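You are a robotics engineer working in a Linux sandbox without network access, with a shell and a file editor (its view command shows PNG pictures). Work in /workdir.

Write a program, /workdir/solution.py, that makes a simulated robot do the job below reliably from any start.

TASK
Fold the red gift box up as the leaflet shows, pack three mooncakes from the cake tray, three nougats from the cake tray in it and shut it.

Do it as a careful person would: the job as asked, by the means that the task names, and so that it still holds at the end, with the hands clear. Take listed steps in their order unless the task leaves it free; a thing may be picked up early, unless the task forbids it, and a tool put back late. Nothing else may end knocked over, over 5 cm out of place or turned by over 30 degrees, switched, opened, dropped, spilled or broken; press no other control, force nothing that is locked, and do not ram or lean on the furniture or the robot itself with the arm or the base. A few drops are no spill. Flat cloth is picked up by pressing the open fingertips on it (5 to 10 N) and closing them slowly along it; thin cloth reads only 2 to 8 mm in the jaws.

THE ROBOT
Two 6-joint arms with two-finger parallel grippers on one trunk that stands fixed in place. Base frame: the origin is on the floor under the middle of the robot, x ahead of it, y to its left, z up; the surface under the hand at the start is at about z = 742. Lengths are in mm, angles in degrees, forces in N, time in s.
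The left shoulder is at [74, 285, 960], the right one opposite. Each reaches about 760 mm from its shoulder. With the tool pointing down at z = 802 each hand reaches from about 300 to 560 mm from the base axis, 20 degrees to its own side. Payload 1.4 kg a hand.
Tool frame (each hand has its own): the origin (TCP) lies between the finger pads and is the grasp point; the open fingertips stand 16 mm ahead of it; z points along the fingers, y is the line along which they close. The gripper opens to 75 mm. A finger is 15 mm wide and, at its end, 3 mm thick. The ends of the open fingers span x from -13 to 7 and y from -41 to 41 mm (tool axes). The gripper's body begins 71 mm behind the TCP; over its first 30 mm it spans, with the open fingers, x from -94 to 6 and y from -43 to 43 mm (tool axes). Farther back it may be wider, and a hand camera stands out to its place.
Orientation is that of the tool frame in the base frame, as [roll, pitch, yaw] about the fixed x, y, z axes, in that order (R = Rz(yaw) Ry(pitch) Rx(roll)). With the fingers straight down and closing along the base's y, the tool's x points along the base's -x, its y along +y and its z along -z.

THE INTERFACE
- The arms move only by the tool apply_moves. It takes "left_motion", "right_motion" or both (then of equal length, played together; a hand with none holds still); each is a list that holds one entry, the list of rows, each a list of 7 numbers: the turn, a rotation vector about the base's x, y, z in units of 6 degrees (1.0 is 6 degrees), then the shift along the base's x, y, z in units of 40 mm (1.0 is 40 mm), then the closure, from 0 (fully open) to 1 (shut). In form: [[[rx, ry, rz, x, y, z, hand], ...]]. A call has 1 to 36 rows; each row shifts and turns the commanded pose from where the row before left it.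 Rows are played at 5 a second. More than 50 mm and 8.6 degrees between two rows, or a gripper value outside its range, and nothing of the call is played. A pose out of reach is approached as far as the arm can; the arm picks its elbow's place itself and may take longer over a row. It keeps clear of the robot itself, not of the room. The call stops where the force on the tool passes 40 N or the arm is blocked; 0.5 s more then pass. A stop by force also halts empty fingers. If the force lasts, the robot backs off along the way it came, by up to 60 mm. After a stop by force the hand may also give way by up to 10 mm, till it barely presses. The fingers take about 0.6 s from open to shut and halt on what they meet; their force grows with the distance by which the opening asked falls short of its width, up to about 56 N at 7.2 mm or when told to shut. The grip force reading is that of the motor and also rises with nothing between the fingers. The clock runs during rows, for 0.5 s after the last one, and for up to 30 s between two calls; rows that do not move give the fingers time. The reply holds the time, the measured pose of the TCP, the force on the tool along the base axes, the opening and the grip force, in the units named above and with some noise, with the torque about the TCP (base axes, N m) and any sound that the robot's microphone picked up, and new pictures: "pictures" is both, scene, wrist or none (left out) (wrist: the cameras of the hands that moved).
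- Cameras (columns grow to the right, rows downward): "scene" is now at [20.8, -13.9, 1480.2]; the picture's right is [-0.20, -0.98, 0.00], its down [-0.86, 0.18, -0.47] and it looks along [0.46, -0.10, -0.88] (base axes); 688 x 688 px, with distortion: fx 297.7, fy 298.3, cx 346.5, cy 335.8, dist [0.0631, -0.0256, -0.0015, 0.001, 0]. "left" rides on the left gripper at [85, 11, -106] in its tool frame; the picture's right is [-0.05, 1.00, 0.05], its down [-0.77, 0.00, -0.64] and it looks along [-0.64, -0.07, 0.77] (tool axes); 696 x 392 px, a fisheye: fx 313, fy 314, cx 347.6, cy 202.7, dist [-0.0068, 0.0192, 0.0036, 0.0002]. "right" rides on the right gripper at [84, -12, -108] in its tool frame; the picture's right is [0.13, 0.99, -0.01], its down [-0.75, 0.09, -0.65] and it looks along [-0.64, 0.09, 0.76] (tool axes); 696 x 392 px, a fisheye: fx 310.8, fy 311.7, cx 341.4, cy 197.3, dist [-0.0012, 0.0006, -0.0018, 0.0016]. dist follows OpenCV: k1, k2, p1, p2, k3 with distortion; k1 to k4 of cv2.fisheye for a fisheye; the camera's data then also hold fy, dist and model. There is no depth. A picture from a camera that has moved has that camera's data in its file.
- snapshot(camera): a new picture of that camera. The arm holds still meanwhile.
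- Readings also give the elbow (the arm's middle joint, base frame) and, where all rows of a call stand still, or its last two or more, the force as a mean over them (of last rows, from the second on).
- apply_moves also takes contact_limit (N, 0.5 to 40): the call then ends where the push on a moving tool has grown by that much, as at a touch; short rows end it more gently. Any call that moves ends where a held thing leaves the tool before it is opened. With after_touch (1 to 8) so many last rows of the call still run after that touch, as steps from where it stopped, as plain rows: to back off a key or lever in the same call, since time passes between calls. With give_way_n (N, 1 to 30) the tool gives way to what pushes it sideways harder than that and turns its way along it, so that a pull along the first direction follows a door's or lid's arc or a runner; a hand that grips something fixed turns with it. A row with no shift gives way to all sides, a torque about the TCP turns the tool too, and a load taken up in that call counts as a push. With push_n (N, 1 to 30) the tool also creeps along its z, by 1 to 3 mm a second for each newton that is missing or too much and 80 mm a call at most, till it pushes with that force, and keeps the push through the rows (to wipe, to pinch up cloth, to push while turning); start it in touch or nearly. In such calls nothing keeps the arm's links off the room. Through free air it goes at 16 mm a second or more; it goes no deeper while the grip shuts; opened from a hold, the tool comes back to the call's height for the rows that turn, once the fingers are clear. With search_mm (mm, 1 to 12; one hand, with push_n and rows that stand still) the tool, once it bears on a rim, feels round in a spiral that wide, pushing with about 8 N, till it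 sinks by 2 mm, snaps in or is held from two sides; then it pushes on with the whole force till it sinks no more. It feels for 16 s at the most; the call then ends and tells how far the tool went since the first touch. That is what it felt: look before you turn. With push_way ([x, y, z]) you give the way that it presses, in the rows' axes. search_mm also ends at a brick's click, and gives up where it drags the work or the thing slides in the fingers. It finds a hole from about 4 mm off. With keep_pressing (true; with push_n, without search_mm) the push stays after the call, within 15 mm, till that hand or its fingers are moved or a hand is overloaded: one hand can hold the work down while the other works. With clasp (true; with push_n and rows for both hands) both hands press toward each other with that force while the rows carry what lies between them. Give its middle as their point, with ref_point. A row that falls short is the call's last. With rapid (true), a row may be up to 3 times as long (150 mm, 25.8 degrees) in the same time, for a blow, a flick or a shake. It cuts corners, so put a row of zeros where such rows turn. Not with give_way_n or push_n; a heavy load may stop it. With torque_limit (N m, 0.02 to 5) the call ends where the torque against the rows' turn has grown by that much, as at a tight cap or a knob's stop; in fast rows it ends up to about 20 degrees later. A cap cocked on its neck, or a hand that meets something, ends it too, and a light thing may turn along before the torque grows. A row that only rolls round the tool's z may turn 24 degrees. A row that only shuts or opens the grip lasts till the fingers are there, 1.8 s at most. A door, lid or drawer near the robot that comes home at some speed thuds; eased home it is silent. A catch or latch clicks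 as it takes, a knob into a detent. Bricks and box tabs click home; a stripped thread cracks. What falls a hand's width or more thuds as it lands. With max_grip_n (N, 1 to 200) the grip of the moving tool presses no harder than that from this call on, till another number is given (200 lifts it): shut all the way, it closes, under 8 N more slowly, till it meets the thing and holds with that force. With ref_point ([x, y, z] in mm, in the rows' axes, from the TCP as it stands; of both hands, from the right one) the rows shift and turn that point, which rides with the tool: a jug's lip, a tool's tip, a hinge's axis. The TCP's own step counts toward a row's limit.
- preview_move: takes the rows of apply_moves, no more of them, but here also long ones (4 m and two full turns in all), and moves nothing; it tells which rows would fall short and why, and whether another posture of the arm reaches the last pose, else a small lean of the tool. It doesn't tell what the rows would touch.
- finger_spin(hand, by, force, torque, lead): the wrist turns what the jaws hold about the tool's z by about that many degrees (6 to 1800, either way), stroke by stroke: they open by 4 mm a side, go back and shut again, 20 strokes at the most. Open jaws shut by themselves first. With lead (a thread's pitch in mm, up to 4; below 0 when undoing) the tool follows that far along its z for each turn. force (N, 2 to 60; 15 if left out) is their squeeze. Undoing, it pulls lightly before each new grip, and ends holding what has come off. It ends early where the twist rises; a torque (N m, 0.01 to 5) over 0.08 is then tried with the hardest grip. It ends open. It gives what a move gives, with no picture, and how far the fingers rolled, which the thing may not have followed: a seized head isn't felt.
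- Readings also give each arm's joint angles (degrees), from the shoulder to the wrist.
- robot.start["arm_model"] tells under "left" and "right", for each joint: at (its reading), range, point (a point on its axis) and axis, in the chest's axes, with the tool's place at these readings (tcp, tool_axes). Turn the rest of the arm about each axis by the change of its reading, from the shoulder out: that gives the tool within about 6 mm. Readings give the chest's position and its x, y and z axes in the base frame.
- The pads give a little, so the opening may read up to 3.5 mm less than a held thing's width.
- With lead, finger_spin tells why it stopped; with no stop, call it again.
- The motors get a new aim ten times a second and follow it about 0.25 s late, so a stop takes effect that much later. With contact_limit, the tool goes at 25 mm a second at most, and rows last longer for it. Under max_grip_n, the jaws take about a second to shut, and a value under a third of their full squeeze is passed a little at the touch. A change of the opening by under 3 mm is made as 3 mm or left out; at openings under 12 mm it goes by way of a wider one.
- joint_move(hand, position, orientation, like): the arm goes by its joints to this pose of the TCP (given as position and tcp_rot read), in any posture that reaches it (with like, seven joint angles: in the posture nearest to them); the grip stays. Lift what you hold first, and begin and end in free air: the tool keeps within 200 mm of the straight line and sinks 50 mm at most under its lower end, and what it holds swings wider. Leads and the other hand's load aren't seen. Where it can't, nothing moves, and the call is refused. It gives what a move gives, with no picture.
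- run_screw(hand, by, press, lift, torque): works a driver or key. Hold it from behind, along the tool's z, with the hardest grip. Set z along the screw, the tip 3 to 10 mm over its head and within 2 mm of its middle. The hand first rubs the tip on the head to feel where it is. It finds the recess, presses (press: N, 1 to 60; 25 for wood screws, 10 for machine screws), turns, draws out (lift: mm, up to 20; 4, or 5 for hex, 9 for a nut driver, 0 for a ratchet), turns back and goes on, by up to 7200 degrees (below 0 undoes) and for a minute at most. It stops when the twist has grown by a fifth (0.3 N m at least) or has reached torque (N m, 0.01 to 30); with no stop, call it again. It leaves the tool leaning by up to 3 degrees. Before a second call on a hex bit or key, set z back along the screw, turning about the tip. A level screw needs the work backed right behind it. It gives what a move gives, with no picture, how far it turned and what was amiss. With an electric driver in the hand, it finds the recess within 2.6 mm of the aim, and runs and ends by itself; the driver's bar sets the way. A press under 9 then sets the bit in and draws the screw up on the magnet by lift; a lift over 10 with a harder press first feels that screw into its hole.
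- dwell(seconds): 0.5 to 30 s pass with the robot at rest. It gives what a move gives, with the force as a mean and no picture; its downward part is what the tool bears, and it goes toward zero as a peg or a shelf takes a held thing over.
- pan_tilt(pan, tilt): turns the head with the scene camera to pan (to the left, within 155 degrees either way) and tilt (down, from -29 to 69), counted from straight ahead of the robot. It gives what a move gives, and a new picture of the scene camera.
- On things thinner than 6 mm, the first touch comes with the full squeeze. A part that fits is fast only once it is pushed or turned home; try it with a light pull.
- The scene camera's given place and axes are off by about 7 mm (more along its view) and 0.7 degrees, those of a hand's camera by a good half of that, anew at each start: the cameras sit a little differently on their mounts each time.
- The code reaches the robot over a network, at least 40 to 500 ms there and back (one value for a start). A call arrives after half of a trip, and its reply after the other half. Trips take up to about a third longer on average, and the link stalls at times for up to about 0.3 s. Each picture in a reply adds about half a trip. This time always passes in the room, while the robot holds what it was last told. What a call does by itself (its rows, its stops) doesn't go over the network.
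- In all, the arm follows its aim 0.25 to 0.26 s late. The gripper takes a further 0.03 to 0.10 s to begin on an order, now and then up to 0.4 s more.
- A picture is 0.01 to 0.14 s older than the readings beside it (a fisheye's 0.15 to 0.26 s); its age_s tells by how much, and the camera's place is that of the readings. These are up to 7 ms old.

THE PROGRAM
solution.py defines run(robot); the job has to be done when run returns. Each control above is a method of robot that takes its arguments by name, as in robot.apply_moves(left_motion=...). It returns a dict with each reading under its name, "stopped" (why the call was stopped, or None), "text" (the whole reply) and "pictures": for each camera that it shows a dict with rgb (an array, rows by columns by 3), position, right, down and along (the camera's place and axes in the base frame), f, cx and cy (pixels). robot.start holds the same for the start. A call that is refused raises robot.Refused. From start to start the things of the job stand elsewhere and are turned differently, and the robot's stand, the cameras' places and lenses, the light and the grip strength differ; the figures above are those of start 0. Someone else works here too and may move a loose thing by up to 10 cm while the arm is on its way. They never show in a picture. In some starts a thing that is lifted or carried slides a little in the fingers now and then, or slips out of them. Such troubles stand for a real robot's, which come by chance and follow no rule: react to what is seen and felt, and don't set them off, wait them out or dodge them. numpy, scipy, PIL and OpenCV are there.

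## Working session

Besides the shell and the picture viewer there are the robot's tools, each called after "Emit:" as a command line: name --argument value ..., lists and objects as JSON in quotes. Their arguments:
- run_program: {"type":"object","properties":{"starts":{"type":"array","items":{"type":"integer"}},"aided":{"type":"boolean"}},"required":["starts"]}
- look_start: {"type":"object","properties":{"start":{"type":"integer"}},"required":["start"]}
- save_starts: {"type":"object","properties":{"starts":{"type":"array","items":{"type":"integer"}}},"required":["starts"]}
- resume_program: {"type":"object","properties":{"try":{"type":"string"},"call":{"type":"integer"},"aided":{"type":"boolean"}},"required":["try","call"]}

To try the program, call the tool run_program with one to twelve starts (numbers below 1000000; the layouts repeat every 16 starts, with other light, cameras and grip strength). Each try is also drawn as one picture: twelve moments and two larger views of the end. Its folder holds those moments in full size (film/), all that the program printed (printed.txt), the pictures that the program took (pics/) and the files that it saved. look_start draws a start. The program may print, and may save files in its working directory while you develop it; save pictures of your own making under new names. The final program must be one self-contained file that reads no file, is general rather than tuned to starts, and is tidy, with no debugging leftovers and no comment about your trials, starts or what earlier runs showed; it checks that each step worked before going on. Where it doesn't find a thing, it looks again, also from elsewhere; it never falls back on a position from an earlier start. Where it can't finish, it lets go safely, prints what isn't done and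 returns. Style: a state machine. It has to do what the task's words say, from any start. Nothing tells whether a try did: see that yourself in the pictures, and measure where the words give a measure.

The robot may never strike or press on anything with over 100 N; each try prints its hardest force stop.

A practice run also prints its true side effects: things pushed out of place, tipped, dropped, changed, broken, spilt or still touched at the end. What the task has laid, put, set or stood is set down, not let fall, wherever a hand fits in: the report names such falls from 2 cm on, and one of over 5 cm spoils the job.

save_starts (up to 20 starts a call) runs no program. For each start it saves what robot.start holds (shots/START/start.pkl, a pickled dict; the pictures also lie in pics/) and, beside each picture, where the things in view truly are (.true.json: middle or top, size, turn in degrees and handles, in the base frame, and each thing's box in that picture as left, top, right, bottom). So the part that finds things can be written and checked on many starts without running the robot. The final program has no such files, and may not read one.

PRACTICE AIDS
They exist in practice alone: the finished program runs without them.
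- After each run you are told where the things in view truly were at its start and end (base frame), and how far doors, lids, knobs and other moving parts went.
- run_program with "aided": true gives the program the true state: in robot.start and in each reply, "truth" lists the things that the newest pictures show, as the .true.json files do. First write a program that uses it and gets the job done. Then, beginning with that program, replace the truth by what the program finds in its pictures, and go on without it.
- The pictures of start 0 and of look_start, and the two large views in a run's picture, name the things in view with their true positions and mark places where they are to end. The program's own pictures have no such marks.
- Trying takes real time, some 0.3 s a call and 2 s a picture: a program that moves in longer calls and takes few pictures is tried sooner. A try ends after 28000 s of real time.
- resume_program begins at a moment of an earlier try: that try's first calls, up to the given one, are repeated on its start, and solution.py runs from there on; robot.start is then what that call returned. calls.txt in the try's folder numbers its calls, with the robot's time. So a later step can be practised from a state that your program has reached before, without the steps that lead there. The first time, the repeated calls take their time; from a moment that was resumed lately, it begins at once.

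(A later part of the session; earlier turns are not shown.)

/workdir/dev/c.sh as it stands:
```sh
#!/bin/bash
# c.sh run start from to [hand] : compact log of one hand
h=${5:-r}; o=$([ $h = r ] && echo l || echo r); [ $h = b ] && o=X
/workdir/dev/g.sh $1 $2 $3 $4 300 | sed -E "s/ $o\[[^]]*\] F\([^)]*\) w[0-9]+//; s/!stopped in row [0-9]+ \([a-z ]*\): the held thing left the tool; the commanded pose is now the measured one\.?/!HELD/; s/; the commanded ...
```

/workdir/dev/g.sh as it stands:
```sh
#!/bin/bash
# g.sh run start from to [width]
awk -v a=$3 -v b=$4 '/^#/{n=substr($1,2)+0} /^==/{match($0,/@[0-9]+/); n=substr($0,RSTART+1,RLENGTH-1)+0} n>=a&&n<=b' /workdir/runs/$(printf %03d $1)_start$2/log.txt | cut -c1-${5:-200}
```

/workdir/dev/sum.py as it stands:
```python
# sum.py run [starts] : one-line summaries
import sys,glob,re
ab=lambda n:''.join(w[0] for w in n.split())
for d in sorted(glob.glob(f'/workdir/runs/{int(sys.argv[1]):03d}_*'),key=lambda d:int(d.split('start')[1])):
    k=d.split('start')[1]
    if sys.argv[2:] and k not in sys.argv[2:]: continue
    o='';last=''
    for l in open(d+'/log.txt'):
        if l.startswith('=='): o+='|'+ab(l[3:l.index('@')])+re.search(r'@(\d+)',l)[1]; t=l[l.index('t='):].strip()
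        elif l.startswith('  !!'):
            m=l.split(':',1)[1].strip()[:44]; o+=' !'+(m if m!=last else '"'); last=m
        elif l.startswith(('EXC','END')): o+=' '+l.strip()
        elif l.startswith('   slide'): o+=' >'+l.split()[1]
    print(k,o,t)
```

Emit:
run_program --starts '[32,33,36,37,40,41,42,43,44,45,46,47]' --aided true

```text
start 32: the program ran to its end; ended at 1557 s after 712 calls; force stops 0; side effects: gift tray was pushed out of place; picture: runs/097_start32/film.png
truly, at the start (base frame, mm): red gift box middle [425.0, 126.0, 744.0], turned -20.0 degrees; mooncake middle [471.0, -344.0, 756.0], turned 10.0 degrees; red gift box inside top [425.0, 128.0, 745.0], turned -20.0 degrees; mooncake middle [358.0, -272.0, 756.0], turned 133.0 degrees; mooncake middle [450.0, -170.0, 756.0], turned 145.0 degrees; nougat middle [388.0, -363.0, 756.0], turned 123.0 degrees; nougat middle [361.0, -186.0, 756.0], turned -17.0 degrees; nougat middle [459.0, -262.0, 756.0], turned 31.0 degrees; red gift box left front ear middle [265.0, 66.0, 744.0], turned to -0.0 degrees (shut 90.0, open 0.0); red gift box wall top middle [375.0, -8.0, 744.0], turned to -0.0 degrees (shut 90.0, open 0.0); red gift box inner wall middle [364.0, -35.0, 744.0], turned to -0.0 degrees (shut 90.0, open 0.0); cake tray middle [414.0, -260.0, 749.0], turned -167.0 degrees; red gift box front wall middle [385.0, 20.0, 744.0], turned to -0.0 degrees (shut 90.0, open 0.0); red gift box left side middle [305.0, 171.0, 744.0], turned to 0.0 degrees (shut 90.0, open 0.0); red gift box right front ear middle [505.0, -24.0, 744.0], turned to 0.0 degrees (shut 90.0, open 0.0); red gift box left back ear middle [344.0, 276.0, 744.0], turned to 0.0 degrees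 (shut 90.0, open 0.0)
truly, at the end (base frame, mm): red gift box middle [393.0, -32.0, 744.0], turned -4.0 degrees; mooncake middle [441.0, 5.0, 755.0], turned 177.0 degrees; red gift box inside top [393.0, -30.0, 745.0], turned -4.0 degrees; mooncake middle [397.0, 5.0, 755.0], turned 87.0 degrees; mooncake middle [346.0, 10.0, 755.0], turned 87.0 degrees; nougat middle [447.0, -64.0, 755.0], turned -7.0 degrees; nougat middle [402.0, -59.0, 755.0], turned -95.0 degrees; nougat middle [332.0, -79.0, 755.0], turned -171.0 degrees
truly, parts that move: red gift box left front ear turns from 90 (shut) to 0 (open) degrees: -0 at the start, -0.1 to 137.9 on the way, 89.9 at the end; red gift box wall top turns from 90 (shut) to 0 (open) degrees: -0 at the start, -0.9 to 81 on the way, 80.6 at the end; red gift box inner wall turns from 90 (shut) to 0 (open) degrees: -0 at the start, -1.5 to 118.1 on the way, 98.5 at the end; red gift box front wall turns from 90 (shut) to 0 (open) degrees: -0 at the start, -0 to 97.1 on the way, 89.6 at the end; red gift box left side turns from 90 (shut) to 0 (open) degrees: 0 at the start, 0 to 131.2 on the way, 88.7 at the end; red gift box right front ear turns from 90 (shut) to 0 (open) degrees: 0 at the start, -2.8 to 149.5 on the way, 89.6 at the end; red gift box left back ear turns from 90 (shut) to 0 (open) degrees: 0 at the start, 0 to 143.7 on the way, 84.2 at the end; red gift box back wall turns from 90 (shut) to 0 (open) degrees: -0 at the start, -0.2 to 20.5 on the way, 20.5 at the end

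start 33: the program ran to its end; ended at 1711 s after 846 calls; force stops 0; side effects: none; picture: runs/097_start33/film.png
truly, at the start (base frame, mm): red gift box middle [413.0, 233.0, 745.0], turned 19.0 degrees; mooncake middle [613.0, -84.0, 757.0], turned -177.0 degrees; red gift box inside top [412.0, 234.0, 746.0], turned 19.0 degrees; mooncake middle [491.0, -69.0, 757.0], turned 30.0 degrees; mooncake middle [554.0, -17.0, 757.0], turned -10.0 degrees; nougat middle [530.0, -161.0, 757.0], turned -153.0 degrees; nougat middle [466.0, -217.0, 757.0], turned 30.0 degrees; nougat middle [429.0, -140.0, 757.0], turned -101.0 degrees; red gift box left side middle [291.0, 192.0, 745.0], turned to 0.0 degrees (shut 90.0, open 0.0); cake tray middle [517.0, -118.0, 749.0], turned -49.0 degrees; red gift box left front ear middle [328.0, 85.0, 745.0], turned to -0.0 degrees (shut 90.0, open 0.0); red gift box front wall middle [449.0, 125.0, 745.0], turned to -0.0 degrees (shut 90.0, open 0.0); red gift box wall top middle [459.0, 97.0, 745.0], turned to -0.0 degrees (shut 90.0, open 0.0); red gift box left back ear middle [256.0, 298.0, 745.0], turned to 0.0 degrees (shut 90.0, open 0.0); red gift box inner wall middle [468.0, 69.0, 745.0], turned to -0.0 degrees (shut 90.0, open 0.0); red gift box back wall middle [377.0, 340.0, 745.0], turned to -0.0 degrees (shut 90.0, open 0.0)
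truly, at the end (base frame, mm): 
truly, parts that move: red gift box left side turns from 90 (shut) to 0 (open) degrees: 0 at the start, 0 to 133.4 on the way, 89.7 at the end; red gift box left front ear turns from 90 (shut) to 0 (open) degrees: -0 at the start, -0.2 to 146.6 on the way, 89.6 at the end; red gift box front wall turns from 90 (shut) to 0 (open) degrees: -0 at the start, -0 to 93 on the way, 89.6 at the end; red gift box wall top turns from 90 (shut) to 0 (open) degrees: -0 at the start, -0.5 to 80.5 on the way, 79.9 at the end; red gift box left back ear turns from 90 (shut) to 0 (open) degrees: 0 at the start, -0.2 to 137.5 on the way, 89.5 at the end; red gift box inner wall turns from 90 (shut) to 0 (open) degrees: -0 at the start, -0.6 to 121.4 on the way, 99.2 at the end; red gift box back wall turns from 90 (shut) to 0 (open) degrees: -0 at the start, -0.1 to 88 on the way, 87.7 at the end; red gift box lid flap turns from 90 (shut) to 0 (open) degrees: -0 at the start, -0 to 143.4 on the way, 85.6 at the end

start 36: the program ran to its end; ended at 2057 s after 866 calls; force stops 3, the hardest at 44 N; side effects: none; picture: runs/097_start36/film.png
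truly, at the start (base frame, mm): red gift box middle [476.0, 291.0, 751.0], turned 27.0 degrees; mooncake middle [488.0, 0.0, 765.0], turned 160.0 degrees; red gift box inside top [476.0, 292.0, 753.0], turned 27.0 degrees; mooncake middle [582.0, 12.0, 765.0], turned -34.0 degrees; mooncake middle [385.0, 14.0, 765.0], turned 105.0 degrees; nougat middle [403.0, -85.0, 764.0], turned 63.0 degrees; nougat middle [503.0, -77.0, 764.0], turned 35.0 degrees; nougat middle [583.0, -97.0, 764.0], turned -152.0 degrees; red gift box left side middle [362.0, 233.0, 751.0], turned to 0.0 degrees (shut 90.0, open 0.0); red gift box left front ear middle [413.0, 132.0, 751.0], turned to -0.0 degrees (shut 90.0, open 0.0); red gift box left back ear middle [311.0, 333.0, 751.0], turned to 0.0 degrees (shut 90.0, open 0.0); red gift box front wall middle [528.0, 190.0, 751.0], turned to -0.0 degrees (shut 90.0, open 0.0); red gift box wall top middle [541.0, 163.0, 751.0], turned to -0.0 degrees (shut 90.0, open 0.0); red gift box inner wall middle [555.0, 137.0, 751.0], turned to 0.0 degrees (shut 90.0, open 0.0); red gift box back wall middle [425.0, 392.0, 751.0], turned to -0.0 degrees (shut 90.0, open 0.0); red gift box left lid wing middle [270.0, 438.0, 751.0], turned to 0.0 degrees (shut 90.0, open 0.0)
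truly, at the end (base frame, mm): red gift box left back ear middle [286.0, 281.0, 778.0], turned to 89.5 degrees (shut 90.0, open 0.0)
truly, parts that move: red gift box left side turns from 90 (shut) to 0 (open) degrees: 0 at the start, 0 to 134.2 on the way, 89.7 at the end; red gift box left front ear turns from 90 (shut) to 0 (open) degrees: -0 at the start, -0.3 to 142.9 on the way, 89.6 at the end; red gift box left back ear turns from 90 (shut) to 0 (open) degrees: 0 at the start, -0.2 to 151.7 on the way, 89.5 at the end; red gift box front wall turns from 90 (shut) to 0 (open) degrees: -0 at the start, -0 to 94 on the way, 89.6 at the end; red gift box wall top turns from 90 (shut) to 0 (open) degrees: -0 at the start, -0 to 79.7 on the way, 79.2 at the end; red gift box inner wall turns from 90 (shut) to 0 (open) degrees: 0 at the start, -1.1 to 118.6 on the way, 99.9 at the end; red gift box back wall turns from 90 (shut) to 0 (open) degrees: -0 at the start, -0.1 to 89.9 on the way, 87.8 at the end; red gift box left lid wing turns from 90 (shut) to 0 (open) degrees: 0 at the start, -0.1 to 155.3 on the way, 92.2 at the end

start 37: the program ran to its end; ended at 1995 s after 941 calls; force stops 0; side effects: none; picture: runs/097_start37/film.png
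truly, at the start (base frame, mm): red gift box middle [379.0, 260.0, 747.0], turned 18.0 degrees; mooncake middle [483.0, -72.0, 759.0], turned -155.0 degrees; red gift box inside top [379.0, 262.0, 748.0], turned 18.0 degrees; mooncake middle [331.0, -15.0, 759.0], turned -87.0 degrees; mooncake middle [392.0, 13.0, 759.0], turned -72.0 degrees; nougat middle [346.0, -89.0, 759.0], turned -74.0 degrees; nougat middle [420.0, -83.0, 759.0], turned -156.0 degrees; nougat middle [488.0, 0.0, 759.0], turned -15.0 degrees; red gift box left side middle [258.0, 220.0, 747.0], turned to 0.0 degrees (shut 90.0, open 0.0); red gift box front wall middle [415.0, 153.0, 747.0], turned to -0.0 degrees (shut 90.0, open 0.0); red gift box left front ear middle [293.0, 114.0, 747.0], turned to -0.0 degrees (shut 90.0, open 0.0); red gift box wall top middle [424.0, 124.0, 747.0], turned to -0.0 degrees (shut 90.0, open 0.0); red gift box inner wall middle [433.0, 97.0, 747.0], turned to -0.0 degrees (shut 90.0, open 0.0); red gift box back wall middle [344.0, 368.0, 747.0], turned to -0.0 degrees (shut 90.0, open 0.0); red gift box left back ear middle [223.0, 327.0, 747.0], turned to 0.0 degrees (shut 90.0, open 0.0); red gift box right side middle [501.0, 300.0, 747.0], turned to 0.0 degrees (shut 90.0, open 0.0)
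truly, at the end (base frame, mm): 
truly, parts that move: red gift box left side turns from 90 (shut) to 0 (open) degrees: 0 at the start, 0 to 135.8 on the way, 89.6 at the end; red gift box front wall turns from 90 (shut) to 0 (open) degrees: -0 at the start, -0 to 91.8 on the way, 89.5 at the end; red gift box left front ear turns from 90 (shut) to 0 (open) degrees: -0 at the start, -2.7 to 142.2 on the way, 89.6 at the end; red gift box wall top turns from 90 (shut) to 0 (open) degrees: -0 at the start, -0.7 to 82.7 on the way, 82.1 at the end; red gift box inner wall turns from 90 (shut) to 0 (open) degrees: -0 at the start, -0.6 to 123.2 on the way, 97.1 at the end; red gift box back wall turns from 90 (shut) to 0 (open) degrees: -0 at the start, -0.1 to 89.9 on the way, 87.8 at the end; red gift box left back ear turns from 90 (shut) to 0 (open) degrees: 0 at the start, -2.7 to 142 on the way, 89.5 at the end; red gift box right side turns from 90 (shut) to 0 (open) degrees: 0 at the start, 0 to 136.7 on the way, 89.7 at the end

start 40: the program ran to its end; ended at 1627 s after 603 calls; force stops 2, the hardest at 40 N; side effects: gift tray was pushed out of place; picture: runs/097_start40/film.png
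truly, at the start (base frame, mm): red gift box middle [284.0, 386.0, 743.0], turned 5.0 degrees; mooncake middle [400.0, -37.0, 756.0], turned 130.0 degrees; red gift box inside top [283.0, 388.0, 744.0], turned 5.0 degrees; mooncake middle [338.0, -94.0, 756.0], turned -64.0 degrees; mooncake middle [419.0, 53.0, 756.0], turned 132.0 degrees; nougat middle [351.0, 23.0, 755.0], turned -23.0 degrees; nougat middle [470.0, -23.0, 755.0], turned 133.0 degrees; nougat middle [277.0, -24.0, 755.0], turned 50.0 degrees; red gift box wall top middle [296.0, 243.0, 743.0], turned to -0.0 degrees (shut 90.0, open 0.0); red gift box front wall middle [293.0, 273.0, 743.0], turned to -0.0 degrees (shut 90.0, open 0.0); red gift box inner wall middle [298.0, 214.0, 743.0], turned to -0.0 degrees (shut 90.0, open 0.0); red gift box right front ear middle [421.0, 285.0, 743.0], turned to 0.0 degrees (shut 90.0, open 0.0); red gift box left front ear middle [165.0, 263.0, 743.0], turned to -0.0 degrees (shut 90.0, open 0.0); red gift box right side middle [411.0, 397.0, 743.0], turned to 0.0 degrees (shut 90.0, open 0.0); red gift box left side middle [156.0, 375.0, 743.0], turned to 0.0 degrees (shut 90.0, open 0.0); red gift box back wall middle [274.0, 499.0, 743.0], turned to -0.0 degrees (shut 90.0, open 0.0)
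truly, at the end (base frame, mm): red gift box middle [369.0, -42.0, 743.0], turned 0.0 degrees; mooncake middle [431.0, -313.0, 756.0], turned 130.0 degrees; red gift box inside top [369.0, -40.0, 744.0], turned 0.0 degrees; mooncake middle [369.0, -369.0, 756.0], turned -65.0 degrees; mooncake middle [451.0, -222.0, 756.0], turned 131.0 degrees; nougat middle [383.0, -252.0, 755.0], turned -24.0 degrees; nougat middle [501.0, -299.0, 755.0], turned 133.0 degrees; nougat middle [308.0, -299.0, 755.0], turned 50.0 degrees
truly, parts that move: red gift box wall top turns from 90 (shut) to 0 (open) degrees: -0 at the start, -0.1 to 81.5 on the way, 81.5 at the end; red gift box front wall turns from 90 (shut) to 0 (open) degrees: -0 at the start, -0 to 93.6 on the way, 89.5 at the end; red gift box inner wall turns from 90 (shut) to 0 (open) degrees: -0 at the start, -1.2 to 120.9 on the way, 97.6 at the end; red gift box right front ear turns from 90 (shut) to 0 (open) degrees: 0 at the start, -2.8 to 145.6 on the way, 85.5 at the end; red gift box left front ear turns from 90 (shut) to 0 (open) degrees: -0 at the start, -0.1 to 138.6 on the way, 89.6 at the end; red gift box right side turns from 90 (shut) to 0 (open) degrees: 0 at the start, 0 to 135.9 on the way, 88.9 at the end; red gift box left side turns from 90 (shut) to 0 (open) degrees: 0 at the start, 0 to 131.5 on the way, 88.9 at the end; red gift box back wall turns from 90 (shut) to 0 (open) degrees: -0 at the start, -0 to 1.6 on the way, -0 at the end

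start 41: the program ran to its end; ended at 1537 s after 782 calls; force stops 3, the hardest at 40 N; side effects: gift tray was pushed out of place; gift moon was dropped, not set down; mooncake was let fall 6 cm into its place; picture: runs/097_start41/film.png
truly, at the start (base frame, mm): red gift box middle [445.0, 306.0, 733.0], turned 6.0 degrees; mooncake middle [436.0, -98.0, 746.0], turned 127.0 degrees; red gift box inside top [445.0, 308.0, 735.0], turned 6.0 degrees; mooncake middle [357.0, -121.0, 746.0], turned -44.0 degrees; mooncake middle [509.0, -75.0, 746.0], turned 124.0 degrees; nougat middle [409.0, 7.0, 747.0], turned 69.0 degrees; nougat middle [342.0, -28.0, 747.0], turned 80.0 degrees; nougat middle [520.0, 20.0, 747.0], turned -72.0 degrees; red gift box left side middle [318.0, 294.0, 733.0], turned to 0.0 degrees (shut 90.0, open 0.0); red gift box left front ear middle [329.0, 182.0, 733.0], turned to -0.0 degrees (shut 90.0, open 0.0); red gift box front wall middle [456.0, 194.0, 733.0], turned to -0.0 degrees (shut 90.0, open 0.0); red gift box left back ear middle [307.0, 406.0, 733.0], turned to 0.0 degrees (shut 90.0, open 0.0); red gift box wall top middle [459.0, 164.0, 733.0], turned to -0.0 degrees (shut 90.0, open 0.0); red gift box inner wall middle [462.0, 135.0, 733.0], turned to 0.0 degrees (shut 90.0, open 0.0); red gift box back wall middle [434.0, 419.0, 733.0], turned to -0.0 degrees (shut 90.0, open 0.0); red gift box right side middle [573.0, 319.0, 733.0], turned to 0.0 degrees (shut 90.0, open 0.0)
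truly, at the end (base frame, mm): red gift box middle [399.0, 33.0, 733.0], turned -11.0 degrees; mooncake middle [458.0, 59.0, 745.0], turned 80.0 degrees; red gift box inside top [400.0, 35.0, 735.0], turned -11.0 degrees; mooncake middle [408.0, 71.0, 745.0], turned 170.0 degrees; mooncake middle [378.0, -75.0, 758.0], turned -34.0 degrees; nougat middle [440.0, -3.0, 746.0], turned 80.0 degrees; nougat middle [396.0, 4.0, 746.0], turned -10.0 degrees; nougat middle [350.0, 13.0, 746.0], turned -10.0 degrees
truly, parts that move: red gift box left side turns from 90 (shut) to 0 (open) degrees: 0 at the start, 0 to 127.9 on the way, 88.8 at the end; red gift box left front ear turns from 90 (shut) to 0 (open) degrees: -0 at the start, -0.2 to 141.4 on the way, 89.7 at the end; red gift box front wall turns from 90 (shut) to 0 (open) degrees: -0 at the start, -0 to 94.2 on the way, 89.5 at the end; red gift box left back ear turns from 90 (shut) to 0 (open) degrees: 0 at the start, 0 to 142 on the way, 83.3 at the end; red gift box wall top turns from 90 (shut) to 0 (open) degrees: -0 at the start, -0.4 to 82.3 on the way, 82.1 at the end; red gift box inner wall turns from 90 (shut) to 0 (open) degrees: 0 at the start, -0.2 to 122.3 on the way, 97 at the end; red gift box back wall turns from 90 (shut) to 0 (open) degrees: -0 at the start, -0.7 to 21.8 on the way, 21.8 at the end; red gift box right side turns from 90 (shut) to 0 (open) degrees: 0 at the start, 0 to 135.6 on the way, 88.8 at the end

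start 42: the program ran to its end; ended at 1679 s after 696 calls; force stops 1, the hardest at 40 N; side effects: none; picture: runs/097_start42/film.png
truly, at the start (base frame, mm): red gift box middle [415.0, 233.0, 734.0], turned -10.0 degrees; mooncake middle [451.0, -131.0, 746.0], turned 131.0 degrees; red gift box inside top [416.0, 235.0, 735.0], turned -10.0 degrees; mooncake middle [532.0, -129.0, 746.0], turned -103.0 degrees; mooncake middle [324.0, -192.0, 746.0], turned -1.0 degrees; nougat middle [414.0, -199.0, 747.0], turned 136.0 degrees; nougat middle [362.0, -130.0, 747.0], turned -172.0 degrees; nougat middle [491.0, -221.0, 747.0], turned 3.0 degrees; cake tray middle [433.0, -165.0, 738.0], turned -100.0 degrees; red gift box left front ear middle [270.0, 144.0, 734.0], turned to -0.0 degrees (shut 90.0, open 0.0); red gift box front wall middle [396.0, 122.0, 734.0], turned to -0.0 degrees (shut 90.0, open 0.0); red gift box wall top middle [391.0, 92.0, 734.0], turned to -0.0 degrees (shut 90.0, open 0.0); red gift box inner wall middle [386.0, 63.0, 734.0], turned to 0.0 degrees (shut 90.0, open 0.0); red gift box left side middle [289.0, 255.0, 734.0], turned to 0.0 degrees (shut 90.0, open 0.0); red gift box right front ear middle [522.0, 101.0, 734.0], turned to -0.0 degrees (shut 90.0, open 0.0); red gift box left back ear middle [308.0, 366.0, 734.0], turned to 0.0 degrees (shut 90.0, open 0.0)
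truly, at the end (base frame, mm): 
truly, parts that move: red gift box left front ear turns from 90 (shut) to 0 (open) degrees: -0 at the start, -0.4 to 136.8 on the way, 89.6 at the end; red gift box front wall turns from 90 (shut) to 0 (open) degrees: -0 at the start, -0 to 93.3 on the way, 89.6 at the end; red gift box wall top turns from 90 (shut) to 0 (open) degrees: -0 at the start, -0.5 to 80.9 on the way, 80.4 at the end; red gift box inner wall turns from 90 (shut) to 0 (open) degrees: 0 at the start, -0.8 to 119.1 on the way, 98.7 at the end; red gift box left side turns from 90 (shut) to 0 (open) degrees: 0 at the start, 0 to 134.3 on the way, 89.7 at the end; red gift box right front ear turns from 90 (shut) to 0 (open) degrees: -0 at the start, -4.8 to 147 on the way, 86.6 at the end; red gift box left back ear turns from 90 (shut) to 0 (open) degrees: 0 at the start, -0.3 to 140.3 on the way, 89.5 at the end; red gift box left lid wing turns from 90 (shut) to 0 (open) degrees: 0 at the start, 0 to 156.2 on the way, 93 at the end

start 43: the program ran to its end; ended at 1850 s after 889 calls; force stops 2, the hardest at 40 N; side effects: none; picture: runs/097_start43/film.png
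truly, at the start (base frame, mm): red gift box middle [393.0, 360.0, 751.0], turned 4.0 degrees; mooncake middle [362.0, -99.0, 764.0], turned -88.0 degrees; red gift box inside top [393.0, 362.0, 752.0], turned 4.0 degrees; mooncake middle [480.0, 5.0, 764.0], turned 105.0 degrees; mooncake middle [487.0, -102.0, 764.0], turned -98.0 degrees; nougat middle [416.0, -40.0, 764.0], turned -150.0 degrees; nougat middle [409.0, -169.0, 764.0], turned -180.0 degrees; nougat middle [540.0, -51.0, 764.0], turned 157.0 degrees; red gift box left front ear middle [273.0, 239.0, 751.0], turned to -0.0 degrees (shut 90.0, open 0.0); red gift box wall top middle [403.0, 218.0, 751.0], turned to -0.0 degrees (shut 90.0, open 0.0); red gift box front wall middle [401.0, 247.0, 751.0], turned to -0.0 degrees (shut 90.0, open 0.0); red gift box inner wall middle [405.0, 188.0, 751.0], turned to -0.0 degrees (shut 90.0, open 0.0); red gift box left side middle [265.0, 351.0, 751.0], turned to 0.0 degrees (shut 90.0, open 0.0); red gift box right front ear middle [529.0, 257.0, 751.0], turned to 0.0 degrees (shut 90.0, open 0.0); red gift box right side middle [521.0, 369.0, 751.0], turned to 0.0 degrees (shut 90.0, open 0.0); red gift box left back ear middle [257.0, 463.0, 751.0], turned to 0.0 degrees (shut 90.0, open 0.0)
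truly, at the end (base frame, mm): red gift box left back ear middle [380.0, 328.0, 778.0], turned to 89.4 degrees (shut 90.0, open 0.0)
truly, parts that move: red gift box left front ear turns from 90 (shut) to 0 (open) degrees: -0 at the start, -0 to 148 on the way, 89.6 at the end; red gift box wall top turns from 90 (shut) to 0 (open) degrees: -0 at the start, -0.3 to 82.6 on the way, 81.6 at the end; red gift box front wall turns from 90 (shut) to 0 (open) degrees: -0 at the start, -0 to 94.2 on the way, 89.5 at the end; red gift box inner wall turns from 90 (shut) to 0 (open) degrees: -0 at the start, -1.3 to 121.6 on the way, 97.5 at the end; red gift box left side turns from 90 (shut) to 0 (open) degrees: 0 at the start, 0 to 129.2 on the way, 89.6 at the end; red gift box right front ear turns from 90 (shut) to 0 (open) degrees: 0 at the start, -2.6 to 141.2 on the way, 89.6 at the end; red gift box right side turns from 90 (shut) to 0 (open) degrees: 0 at the start, 0 to 135.7 on the way, 89.6 at the end; red gift box left back ear turns from 90 (shut) to 0 (open) degrees: 0 at the start, 0 to 139.9 on the way, 89.4 at the end

start 44: the program ran to its end; ended at 1486 s after 651 calls; force stops 1, the hardest at 40 N; side effects: gift tray was pushed out of place; picture: runs/097_start44/film.png
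truly, at the start (base frame, mm): red gift box middle [447.0, 215.0, 738.0], turned -32.0 degrees; mooncake middle [342.0, -143.0, 751.0], turned 85.0 degrees; red gift box inside top [448.0, 216.0, 739.0], turned -32.0 degrees; mooncake middle [339.0, -335.0, 751.0], turned -158.0 degrees; mooncake middle [272.0, -193.0, 751.0], turned 94.0 degrees; nougat middle [383.0, -219.0, 750.0], turned 90.0 degrees; nougat middle [296.0, -254.0, 750.0], turned 10.0 degrees; nougat middle [430.0, -295.0, 750.0], turned 27.0 degrees; cake tray middle [339.0, -241.0, 743.0], turned -147.0 degrees; red gift box inner wall middle [356.0, 68.0, 738.0], turned to 0.0 degrees (shut 90.0, open 0.0); red gift box wall top middle [372.0, 93.0, 738.0], turned to -0.0 degrees (shut 90.0, open 0.0); red gift box left front ear middle [279.0, 186.0, 738.0], turned to -0.0 degrees (shut 90.0, open 0.0); red gift box front wall middle [387.0, 118.0, 738.0], turned to -0.0 degrees (shut 90.0, open 0.0); red gift box right front ear middle [497.0, 52.0, 738.0], turned to -0.0 degrees (shut 90.0, open 0.0); red gift box left side middle [338.0, 282.0, 738.0], turned to 0.0 degrees (shut 90.0, open 0.0); red gift box right side middle [556.0, 147.0, 738.0], turned to 0.0 degrees (shut 90.0, open 0.0)
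truly, at the end (base frame, mm): red gift box middle [394.0, -5.0, 738.0], turned -13.0 degrees; mooncake middle [449.0, 21.0, 750.0], turned 164.0 degrees; red gift box inside top [394.0, -3.0, 739.0], turned -13.0 degrees; mooncake middle [386.0, -471.0, 751.0], turned -159.0 degrees; mooncake middle [393.0, -280.0, 751.0], turned 84.0 degrees; nougat middle [432.0, -355.0, 750.0], turned 88.0 degrees; nougat middle [345.0, -389.0, 750.0], turned 9.0 degrees; nougat middle [478.0, -433.0, 750.0], turned 26.0 degrees; cake tray middle [388.0, -377.0, 743.0], turned -148.0 degrees
truly, parts that move: red gift box inner wall turns from 90 (shut) to 0 (open) degrees: 0 at the start, -1.5 to 116.7 on the way, 99.3 at the end; red gift box wall top turns from 90 (shut) to 0 (open) degrees: -0 at the start, -0.5 to 79.9 on the way, 79.8 at the end; red gift box left front ear turns from 90 (shut) to 0 (open) degrees: -0 at the start, -0 to 138.3 on the way, 89.9 at the end; red gift box front wall turns from 90 (shut) to 0 (open) degrees: -0 at the start, -0 to 94.2 on the way, 89.6 at the end; red gift box right front ear turns from 90 (shut) to 0 (open) degrees: -0 at the start, -1.6 to 147.3 on the way, 86.6 at the end; red gift box left side turns from 90 (shut) to 0 (open) degrees: 0 at the start, 0 to 133 on the way, 88.6 at the end; red gift box right side turns from 90 (shut) to 0 (open) degrees: 0 at the start, 0 to 135.1 on the way, 88.7 at the end; red gift box left back ear turns from 90 (shut) to 0 (open) degrees: 0 at the start, 0 to 145.7 on the way, 85.6 at the end

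start 45: the program ran to its end; ended at 1754 s after 803 calls; force stops 1, the hardest at 40 N; side effects: none; picture: runs/097_start45/film.png
truly, at the start (base frame, mm): red gift box middle [336.0, 107.0, 747.0], turned -4.0 degrees; mooncake middle [421.0, -296.0, 759.0], turned 152.0 degrees; red gift box inside top [337.0, 109.0, 748.0], turned -4.0 degrees; mooncake middle [400.0, -202.0, 759.0], turned 96.0 degrees; mooncake middle [360.0, -268.0, 759.0], turned -112.0 degrees; nougat middle [518.0, -353.0, 758.0], turned 167.0 degrees; nougat middle [482.0, -229.0, 758.0], turned -148.0 degrees; nougat middle [546.0, -259.0, 758.0], turned 141.0 degrees; red gift box front wall middle [328.0, -6.0, 747.0], turned to -0.0 degrees (shut 90.0, open 0.0); red gift box wall top middle [326.0, -35.0, 747.0], turned to -0.0 degrees (shut 90.0, open 0.0); red gift box left front ear middle [200.0, 5.0, 747.0], turned to -0.0 degrees (shut 90.0, open 0.0); red gift box inner wall middle [324.0, -65.0, 747.0], turned to -0.0 degrees (shut 90.0, open 0.0); red gift box left side middle [209.0, 117.0, 747.0], turned to 0.0 degrees (shut 90.0, open 0.0); red gift box right front ear middle [456.0, -14.0, 747.0], turned to 0.0 degrees (shut 90.0, open 0.0); red gift box right side middle [464.0, 98.0, 747.0], turned to 0.0 degrees (shut 90.0, open 0.0); red gift box back wall middle [345.0, 220.0, 747.0], turned to -0.0 degrees (shut 90.0, open 0.0)
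truly, at the end (base frame, mm): 
truly, parts that move: red gift box front wall turns from 90 (shut) to 0 (open) degrees: -0 at the start, -0 to 92.9 on the way, 89.5 at the end; red gift box wall top turns from 90 (shut) to 0 (open) degrees: -0 at the start, -0.5 to 80.8 on the way, 80.7 at the end; red gift box left front ear turns from 90 (shut) to 0 (open) degrees: -0 at the start, -8.7 to 136.2 on the way, 89.6 at the end; red gift box inner wall turns from 90 (shut) to 0 (open) degrees: -0 at the start, -1 to 121.8 on the way, 98.5 at the end; red gift box left side turns from 90 (shut) to 0 (open) degrees: 0 at the start, 0 to 138.8 on the way, 89.5 at the end; red gift box right front ear turns from 90 (shut) to 0 (open) degrees: 0 at the start, -2.5 to 145.6 on the way, 106.1 at the end; red gift box right side turns from 90 (shut) to 0 (open) degrees: 0 at the start, 0 to 135.7 on the way, 89.5 at the end; red gift box back wall turns from 90 (shut) to 0 (open) degrees: -0 at the start, -0.7 to 89.9 on the way, 89.9 at the end

start 46: the program ran to its end; ended at 1835 s after 771 calls; force stops 2, the hardest at 44 N; side effects: gift tray was pushed out of place; picture: runs/097_start46/film.png
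truly, at the start (base frame, mm): red gift box middle [384.0, 240.0, 733.0], turned -180.0 degrees; mooncake middle [379.0, -302.0, 746.0], turned -159.0 degrees; red gift box inside top [384.0, 238.0, 735.0], turned -180.0 degrees; mooncake middle [326.0, -172.0, 746.0], turned 82.0 degrees; mooncake middle [401.0, -233.0, 746.0], turned 178.0 degrees; nougat middle [293.0, -277.0, 745.0], turned 106.0 degrees; nougat middle [491.0, -281.0, 745.0], turned -2.0 degrees; nougat middle [445.0, -352.0, 745.0], turned 173.0 degrees; red gift box right lid wing middle [267.0, 15.0, 733.0], turned to 0.0 degrees (shut 90.0, open 0.0); red gift box lid middle [385.0, 18.0, 733.0], turned to 0.0 degrees (shut 90.0, open 0.0); red gift box right back ear middle [257.0, 127.0, 733.0], turned to 0.0 degrees (shut 90.0, open 0.0); cake tray middle [398.0, -263.0, 737.0], turned -116.0 degrees; red gift box lid flap middle [385.0, -85.0, 733.0], turned to -0.0 degrees (shut 90.0, open 0.0); red gift box back wall middle [385.0, 126.0, 733.0], turned to -0.0 degrees (shut 90.0, open 0.0); red gift box left lid wing middle [502.0, 15.0, 733.0], turned to 0.0 degrees (shut 90.0, open 0.0); red gift box right side middle [256.0, 239.0, 733.0], turned to 0.0 degrees (shut 90.0, open 0.0)
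truly, at the end (base frame, mm): red gift box middle [401.0, 14.0, 733.0], turned -173.0 degrees; mooncake middle [456.0, -17.0, 745.0], turned -84.0 degrees; red gift box inside top [401.0, 12.0, 735.0], turned -173.0 degrees; mooncake middle [403.0, -24.0, 745.0], turned -83.0 degrees; mooncake middle [353.0, -31.0, 745.0], turned 94.0 degrees; nougat middle [452.0, 49.0, 744.0], turned 7.0 degrees; nougat middle [401.0, 41.0, 744.0], turned -83.0 degrees; nougat middle [344.0, 34.0, 744.0], turned -175.0 degrees; cake tray middle [391.0, -471.0, 737.0], turned -115.0 degrees
truly, parts that move: red gift box right lid wing turns from 90 (shut) to 0 (open) degrees: 0 at the start, 0 to 159.4 on the way, 94.8 at the end; red gift box lid turns from 90 (shut) to 0 (open) degrees: 0 at the start, -7.1 to 5.4 on the way, -0.9 at the end; red gift box right back ear turns from 90 (shut) to 0 (open) degrees: 0 at the start, 0 to 147.1 on the way, 86.6 at the end; red gift box lid flap turns from 90 (shut) to 0 (open) degrees: -0 at the start, -0 to 131.5 on the way, 77.3 at the end; red gift box back wall turns from 90 (shut) to 0 (open) degrees: -0 at the start, -0.1 to 27.2 on the way, 26.3 at the end; red gift box left lid wing turns from 90 (shut) to 0 (open) degrees: 0 at the start, 0 to 155.4 on the way, 92.4 at the end; red gift box right side turns from 90 (shut) to 0 (open) degrees: 0 at the start, 0 to 115.9 on the way, 88.9 at the end; red gift box right front ear turns from 90 (shut) to 0 (open) degrees: -0 at the start, -0 to 143.9 on the way, 89.6 at the end

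start 47: the program ran to its end; ended at 1308 s after 651 calls; force stops 1, the hardest at 40 N; side effects: none; picture: runs/097_start47/film.png
truly, at the start (base frame, mm): red gift box middle [513.0, 56.0, 734.0], turned -35.0 degrees; mooncake middle [395.0, -256.0, 746.0], turned 137.0 degrees; red gift box inside top [514.0, 57.0, 736.0], turned -35.0 degrees; mooncake middle [506.0, -275.0, 746.0], turned 38.0 degrees; mooncake middle [473.0, -356.0, 746.0], turned 100.0 degrees; nougat middle [399.0, -432.0, 746.0], turned -78.0 degrees; nougat middle [406.0, -333.0, 746.0], turned 14.0 degrees; nougat middle [483.0, -443.0, 746.0], turned -22.0 degrees; red gift box left front ear middle [344.0, 36.0, 734.0], turned to -0.0 degrees (shut 90.0, open 0.0); red gift box inner wall middle [415.0, -86.0, 734.0], turned to -0.0 degrees (shut 90.0, open 0.0); red gift box wall top middle [432.0, -62.0, 734.0], turned to -0.0 degrees (shut 90.0, open 0.0); red gift box front wall middle [449.0, -37.0, 734.0], turned to -0.0 degrees (shut 90.0, open 0.0); red gift box left side middle [408.0, 129.0, 734.0], turned to 0.0 degrees (shut 90.0, open 0.0); red gift box right front ear middle [554.0, -110.0, 734.0], turned to 0.0 degrees (shut 90.0, open 0.0); red gift box left back ear middle [472.0, 221.0, 734.0], turned to 0.0 degrees (shut 90.0, open 0.0); red gift box back wall middle [578.0, 149.0, 734.0], turned to -0.0 degrees (shut 90.0, open 0.0)
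truly, at the end (base frame, mm): 
truly, parts that move: red gift box left front ear turns from 90 (shut) to 0 (open) degrees: -0 at the start, -1.1 to 146.9 on the way, 89.6 at the end; red gift box inner wall turns from 90 (shut) to 0 (open) degrees: -0 at the start, -0 to 117.5 on the way, 99 at the end; red gift box wall top turns from 90 (shut) to 0 (open) degrees: -0 at the start, -0 to 80.6 on the way, 80.2 at the end; red gift box front wall turns from 90 (shut) to 0 (open) degrees: -0 at the start, -0 to 93.6 on the way, 89.6 at the end; red gift box left side turns from 90 (shut) to 0 (open) degrees: 0 at the start, 0 to 134.8 on the way, 89.5 at the end; red gift box right front ear turns from 90 (shut) to 0 (open) degrees: 0 at the start, -1.7 to 153.3 on the way, 89.9 at the end; red gift box left back ear turns from 90 (shut) to 0 (open) degrees: 0 at the start, -1.1 to 141.5 on the way, 89.6 at the end; red gift box back wall turns from 90 (shut) to 0 (open) degrees: -0 at the start, -0.3 to 89.9 on the way, 89.9 at the end
```

```bash
cd /workdir && python dev/sum.py 97 | sed -E 's/\|(tc|pc)[0-9]+/./g' | cut -c1-900
```

```text
32 |fb27|ft30|ct47 >(420,30,-21)|rs95|rs125|te145|te165|te186|te207|rf240|rf325 >(340,-60,-24)|cl370 >(400,-30,0)|cl415|cl450|rb474|fc477............|fc585 !the fingers did not close on the cake.|r601. !the cake has slipped.|r620|fc623.|fc630 !the fingers did not close on the cake.|r646.|fc655 !".|r671 !the hands have no room for this.|r681 !".|r691 !".|r701 !".|r711 END stuck !take cake, place cake, shut lid, clear box, |e712 t=1557 cpu=139
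33 |fb27|ft30|ct49 >(400,0,19)|rs98 >(380,60,37) !the box does not look as expected|rs113|r120|rs152 >(460,30,39)|te190|te211|te230 >(400,0,39)|te263 >(360,0,-0)|rf313|rf352 >(440,-60,6)|cl393|cl422|cl453|cl486|cl520 >(360,0,10)|cl563|cl580 >(400,30,-15) >(400,30,-13)|rb638|fc641............|sl798|cb819|cb822|rt839|rt841|cl845 END done|e846 t=1711 cpu=194
36 |fb27|ft30|ct48 >(480,0,27)|rs95 >(440,0,31) !stopped in row 3 (right hand): the force on |rs126|r133|rs164|te186|te206|te225 >(380,30,0)|te261|rf293|rf335 >(400,-60,6) >(420,-60,8) !stopped in row 4 (left hand): the force on t|cl385|r392 !"|cl408|r415|cl448|cl478|cl509 >(400,30,7)|rb546|rb568|fc571. !the cake has slipped.|r594 !".|r604 !".|r614 !".|r624 !".|r634 !".|r644 !".|r654 !".|r664 !".|r674........ !".|r760...|sl821|cb840|cb843|rt859|rt861|cl865 END done|e866 t=2057 cpu=198
37 |fb27|ft30|ct50 >(440,30,18)|rs97|rs130 >(360,120,22)|rs179|te201|te224|te244 >(380,30,26)|te276|rf311 >(380,30,-15) >(340,0,9)|rf374|rf414 >(460,-60,8)|cl457|cl490|cl525 >(360,-90,-15)|cl574|cl606 >(420,30,15)|cl653|cl687 >(380,0,-15)|rb726|fc729............|sl890|cb912|cb915|rt934|rt936|cl940 END done|e941 t=1994 cpu=244
40 |fb27|ft30|ct49 >(360,90,5) >(380,90,15) >(380,90,8)|rs123 !stopped in row 3 (right hand): the force on |rs141|r148 !stopped in row 19 (right hand): the force on|rs162|r169 >(320,90,8)|rs216 >(380,90,9)|te251|te272|te293|te312|te331 >(320,60,7)|te365|rf399|rf433|rf474 >(360,-30,0) !the hands have no room for this|cl490|r497 !"|r504 !"|r511 !"|r518 !"|r525 !"|r532 !"|r539 !"|r546 !"|r553 !"|r560 !"|r567 !"|r574 !"|r581 !"|r588 !"|r595 !"|r602 END stuck !crease lid, raise back, find cakes, take cak|e603 t=1627 cpu=627
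41 |fb27|ft30|ct49 >(400,0,5) !stopped in row 15 (left hand): the force on |rs81|r88 >(460,30,27) !stopped in row 18 (left hand): the force on |rs116|r123|rs158 >(420,30,29)|rs205|te225|te245|te265 >(380,0,-0)|te301|rf334|rf377 >(400,-60,6)|cl429|cl459 !stopped in row 4 (right hand): the force on |cl476|r483|cl512 >(400,30,-15)|rb552|fc555......... !stopped in row 4 (right hand): the held thin.|r648|fc651. !stopped in row 15 (right hand): the held thi.|r672|fc675.. !the hands have no room for this.|r703.|fc712 !".|r721 !".|r731 !".|r741 !".|r751 !".|r761 !".|r771 !".|r781 END stuck !take cake, place cake, shut lid, clear box, |e782 t=1537 cpu=170
42 |fb27|ft30|ct49 >(400,0,-9)|rs94 >(340,90,-8)|rs138 >(420,0,-4)|te174|te195|te216|te236|rf268|rf302|rf342 >(460,-90,15) !stopped in row 17 (left hand): the force on |cl353|r360|cl388|cl419|cl452 >(400,30,-15)|rb491|fc494............|sl648|cb668|cb671|rt689|rt691|cl695 END done|e696 t=1678 cpu=202
43 |fb27|ft30|ct50|ct70 >(440,60,4)|rs112 >(340,150,-1)|rs158 >(420,60,2)|te194|te215|te235|te255 >(360,60,-4)|rf305|rf355 >(460,-30,15)|cl402 >(460,-30,13) !stopped in row 3 (left hand): the force on t|cl438|r446 !stopped in row 10 (left hand): the force on |cl468|r476|cl505|cl538|cl570|cl603 >(380,30,15)|cl633 >(400,30,-15) >(400,30,-10)|rb689|fc692............|sl843|cb862|cb865|rt882|rt884|cl888 END done|e889 t=1850 cpu=260
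44 |fb27|ft30|ct47|rs79 >(320,30,-34)|rs125|te144|te163 >(440,30,15)|te199|te220|rf253|rf299 >(420,-90,1) !stopped in row 3 (left hand): the force on t|cl331|r338|cl365|cl395|cl426 >(400,0,-15)|rb464|fc467... !the cake has slipped.|r508 !".|r518 !".|r528 !".|r538 !".|r548 !".|r558 !".|r568 !".|r578 !".|r588 !".|r598 !".|r608 !".|r618 !".|r628 !".|r638 !".|r648 END stuck !place cake, shut lid, clear box, return tray|e651 t=1486 cpu=185
45 |fb27|ft30|ct43|ct58 >(380,30,-4) >(380,180,-6)|rs114 >(340,150,-3)|rs160 >(400,30,-0)|te195|te215|te235|te255|te275|rf305|rf337|rf391 >(360,-90,-6) !stopped in row 3 (right hand): the force on |cl418|r425|cl451|cl479 >(420,-30,15)|cl526|cl556 >(400,30,-0) >(380,30,2)|rb609|fc612............|sl775|cb778|rt796|rt798|cl802 END done|e803 t=1754 cpu=352
46 |fb27|ft30|ct47|rs79 >(420,120,165) !stopped in row 19 (right hand): the force on|rs106|r113|rs144|te164|te183 >(320,30,161)|te217 >(420,30,160)|te252|rf286 >(380,120,162) !stopped in row 1 (left hand): the force on t|rf348|r355|rf406 >(460,90,161)|cl452|cl481|cl516 >(400,0,-165)|rb556|fc559............|fc671 !the hands have no room for this.|r680 !".|r690 !".|r700 !".|r710 !".|r720 !".|r730 !".|r740 !".|r750 !".|r760 !".|r770 END stuck !take cake, place cake, shut lid, clear box, |e771 t=1835 cpu=199
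47 |fb27|ft30 >(440,30,-34)|rs85|rs119|te139 >(420,90,-36)|te174|te196|te216|rf254|rf296 >(400,-30,-34) !stopped in row 19 (right hand): the force on|cl331|r338|cl371 >(480,-30,15)|cl418|cl452 >(400,0,-15)|rb492|fc495............|sl646|cl650 END done|e651 t=1308 cpu=134
```

```bash
cd /workdir; dev/c.sh 97 41 626 722 r | grep -v "^   sv\|^   tray" | cut -c1-130
```

```text
== place cake @626 t=1244 cpu=156
#627 r[-32 -401 149] F(-2 1 -0) w75
#629 r[102 -389 53] F(-2 1 0) w75
   cake m (-2,-2,0) 49 0.86 e(-13,-7,-1)
#631 r[101 -390 32] F(-1 0 2) w63
#632 r[102 -390 9] F(-2 -0 3) w63
#633 r[99 -390 6] F(0 -1 1) w63
#634 r[98 -390 4] F(2 -0 -0) w63
#635 r[99 -390 2] F(-0 0 2) w63
#636 r[99 -390 1] F(-0 0 3) w63
#637 r[99 -390 1] F(-1 1 5) w63
#638 r[99 -390 1] F(-0 0 8) w63
#639 r[101 -390 4] F(-0 0 0) w51
#640 r[101 -390 35] F(1 -0 -3) w51
== take cake @640 t=1264 cpu=156
#641 r[85 -324 72] F(1 0 -2) w37 !HELD
  !! place cake: stopped in row 4 (right hand): the held thing left the tool
== place cake @641 t=1265 cpu=156
#644 r[97 -321 88] F(-2 -1 0) w22
#645 r[-56 -174 158] F(-0 0 -0) w75
== recover @648 t=1275 cpu=157
#649 r[-128 -690 266] F(-1 2 -2) w75
== find cakes @651 t=1283 cpu=159
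#652 r[-29 -401 149] F(1 0 0) w75
#654 r[32 -427 52] F(-0 -1 1) w75
   cake m (0,1,0) 50 0.76 e(-10,-3,-5)
#656 r[32 -426 32] F(-0 0 1) w65
#657 r[32 -426 9] F(-2 -1 2) w65
#658 r[27 -425 5] F(-0 -1 2) w65
#659 r[27 -425 4] F(1 -1 2) w65
#660 r[27 -425 2] F(-3 1 4) w65
#661 r[27 -425 2] F(1 -0 4) w65
#662 r[27 -426 1] F(-1 2 12) w65
#663 r[31 -426 5] F(-0 0 -0) w52
#664 r[30 -427 36] F(1 1 -3) w52
== take cake @664 t=1304 cpu=159
#665 r[4 -41 72] F(0 2 1) w36 !HELD
  !! place cake: stopped in row 15 (right hand): the held thing left the tool
== place cake @665 t=1308 cpu=159
#668 r[16 -39 88] F(-3 -2 -1) w22
#669 r[-56 -174 158] F(3 2 1) w75
== recover @672 t=1318 cpu=160
#673 r[-131 -690 265] F(0 -2 2) w75
== find cakes @675 t=1326 cpu=161
#676 r[-33 -291 146] F(-3 0 -1) w75
#678 r[102 -391 52] F(-4 1 1) w75
   cake m (-2,-3,0) 49 0.87 e(-12,-6,-2)
#680 r[101 -394 33] F(0 -1 1) w65
#681 r[101 -394 9] F(-0 0 2) w65
#682 r[99 -394 5] F(3 -0 -1) w65
#683 r[98 -394 3] F(-1 1 1) w65
#684 r[99 -394 2] F(3 -0 0) w65
#685 r[98 -394 1] F(2 1 4) w65
#686 r[98 -394 1] F(-2 0 7) w65
#687 r[102 -395 4] F(-0 -0 1) w51
#688 r[100 -395 35] F(-0 -0 -2) w51
== take cake @688 t=1349 cpu=162
#689 r[-0 38 71] F(-3 -4 1) w51
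   cake m (0,-2,0) 51 0.65 e(-4,-6,-8)
#691 r[-2 37 6] F(-3 -3 -0) w51
#692 r[-2 37 6] F(-2 -2 1) w59
#693 r[-2 37 74] F(-1 -2 -2) w59
   cake m (2,-0,0) 52 0.65 e(-1,-5,-2)
== place cake @694 t=1359 cpu=162
#695 r[-64 -175 147] F(1 1 -0) w74
  !! take cake: the hands have no room for this
== take cake @696 t=1363 cpu=163
#697 r[-64 -176 147] F(1 2 -1) w74
#698 r[-64 -176 161] F(4 3 -0) w74
#699 r[-52 -173 176] F(-3 -1 -1) w74
#700 r[-56 -173 157] F(2 1 -1) w74
== recover @703 t=1373 cpu=163
#705 r[-57 -167 148] F(0 -1 2) w74
#707 r[7 -94 52] F(-4 -2 1) w74
#708 rfe=90
   cake m (-19,-15,0) 59 0.47 e(-13,-5,15)
== take cake @708 t=1388 cpu=163
#709 r[-130 -687 265] F(-1 2 -1) w74
#710 r[-130 -687 265] F(-1 2 -2) w74
== find cakes @712 t=1398 cpu=165
#713 r[-53 -174 148] F(-2 -2 -1) w74
  !! take cake: the hands have no room for this
== take cake @714 t=1406 cpu=166
#715 r[-53 -173 148] F(-2 -2 -1) w74
#716 r[-53 -173 162] F(1 1 -0) w74
#717 r[-41 -169 177] F(-3 -3 -0) w74
#718 r[-56 -175 158] F(2 1 -0) w74
== recover @721 t=1416 cpu=166
```

```bash
cd /workdir && sed -n '/^KINDS\|^Cake\|^CAKE\|^WRAP/p' src/bb_things.py; sed -n '/^def cake_balls/,/^def rim_balls/p' src/bb_things.py | head -70
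```

```text
KINDS = ("mooncake", "nougat")
CAKE_SIZE, CAKE_SHAPE = 47.0, np.array([1, 1, 0.43])
Cake = namedtuple("Cake", "kind foot yaw size match")
WRAPPER_PLACE, WRAPPER_NORMAL, WRAPPER_AREA = make_wrapper()
def cake_balls(cakes):
    corners = np.array(list(product((-0.36, 0, 0.36), (-0.36, 0, 0.36), (0.25,))))
    return balls_at(np.reshape([cake.foot + cake.size * corners @ turn(Z, -cake.yaw) for cake in cakes], (-1, 3)), 8)


def fit_tray(view, middle, cakes, spread):
    """The tray near a point of the table: its rim is a thin dark line around the cakes."""
    grey, free = np.log(view.rgb.mean(2) + 10), np.uint8(view.card < -0.5)
    corners = cake_balls(cakes)[:, :3]
    for pixel in view.project(corners):
        cv2.circle(free, pixel.round().astype(int).tolist(), 4, 0, -1)

    def tray(trials, match=0):
        return Tray(frame(turn(Z, trials[..., 3]), trials[..., :3]), trials[..., 4:], match)

    def score(trials):
        pose, size, _ = tray(trials)
        pixels = view.project(np.array([apply(pose, RIM_PLACE * size[:, None] + out * RIM_NORMAL + 6 * Z) for out in (-2, -11, 7)]))
        shades = sample(grey, pixels)
        line = np.clip(shades[1:] - shades[0], -0.04, 0.1).mean(0) * sample(free, pixels).min(0)
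        outside = (abs(apply(np.linalg.inv(pose), corners)) - size[:, None] / 2)[..., :2].max(2) + 8
        return 10 * line.mean(1) - 0.002 * np.clip(outside, 0, 10).sum(1)

    fits = [climb(score, np.r_[middle, yaw, 190, 268, 0], (spread, spread, 0, 12, 22, 26, 0)) for yaw in range(0, 180, 20)]
    return tray(*max(fits, key=lambda fit: fit[1]))


def rim_balls(tray, radius=5):
```

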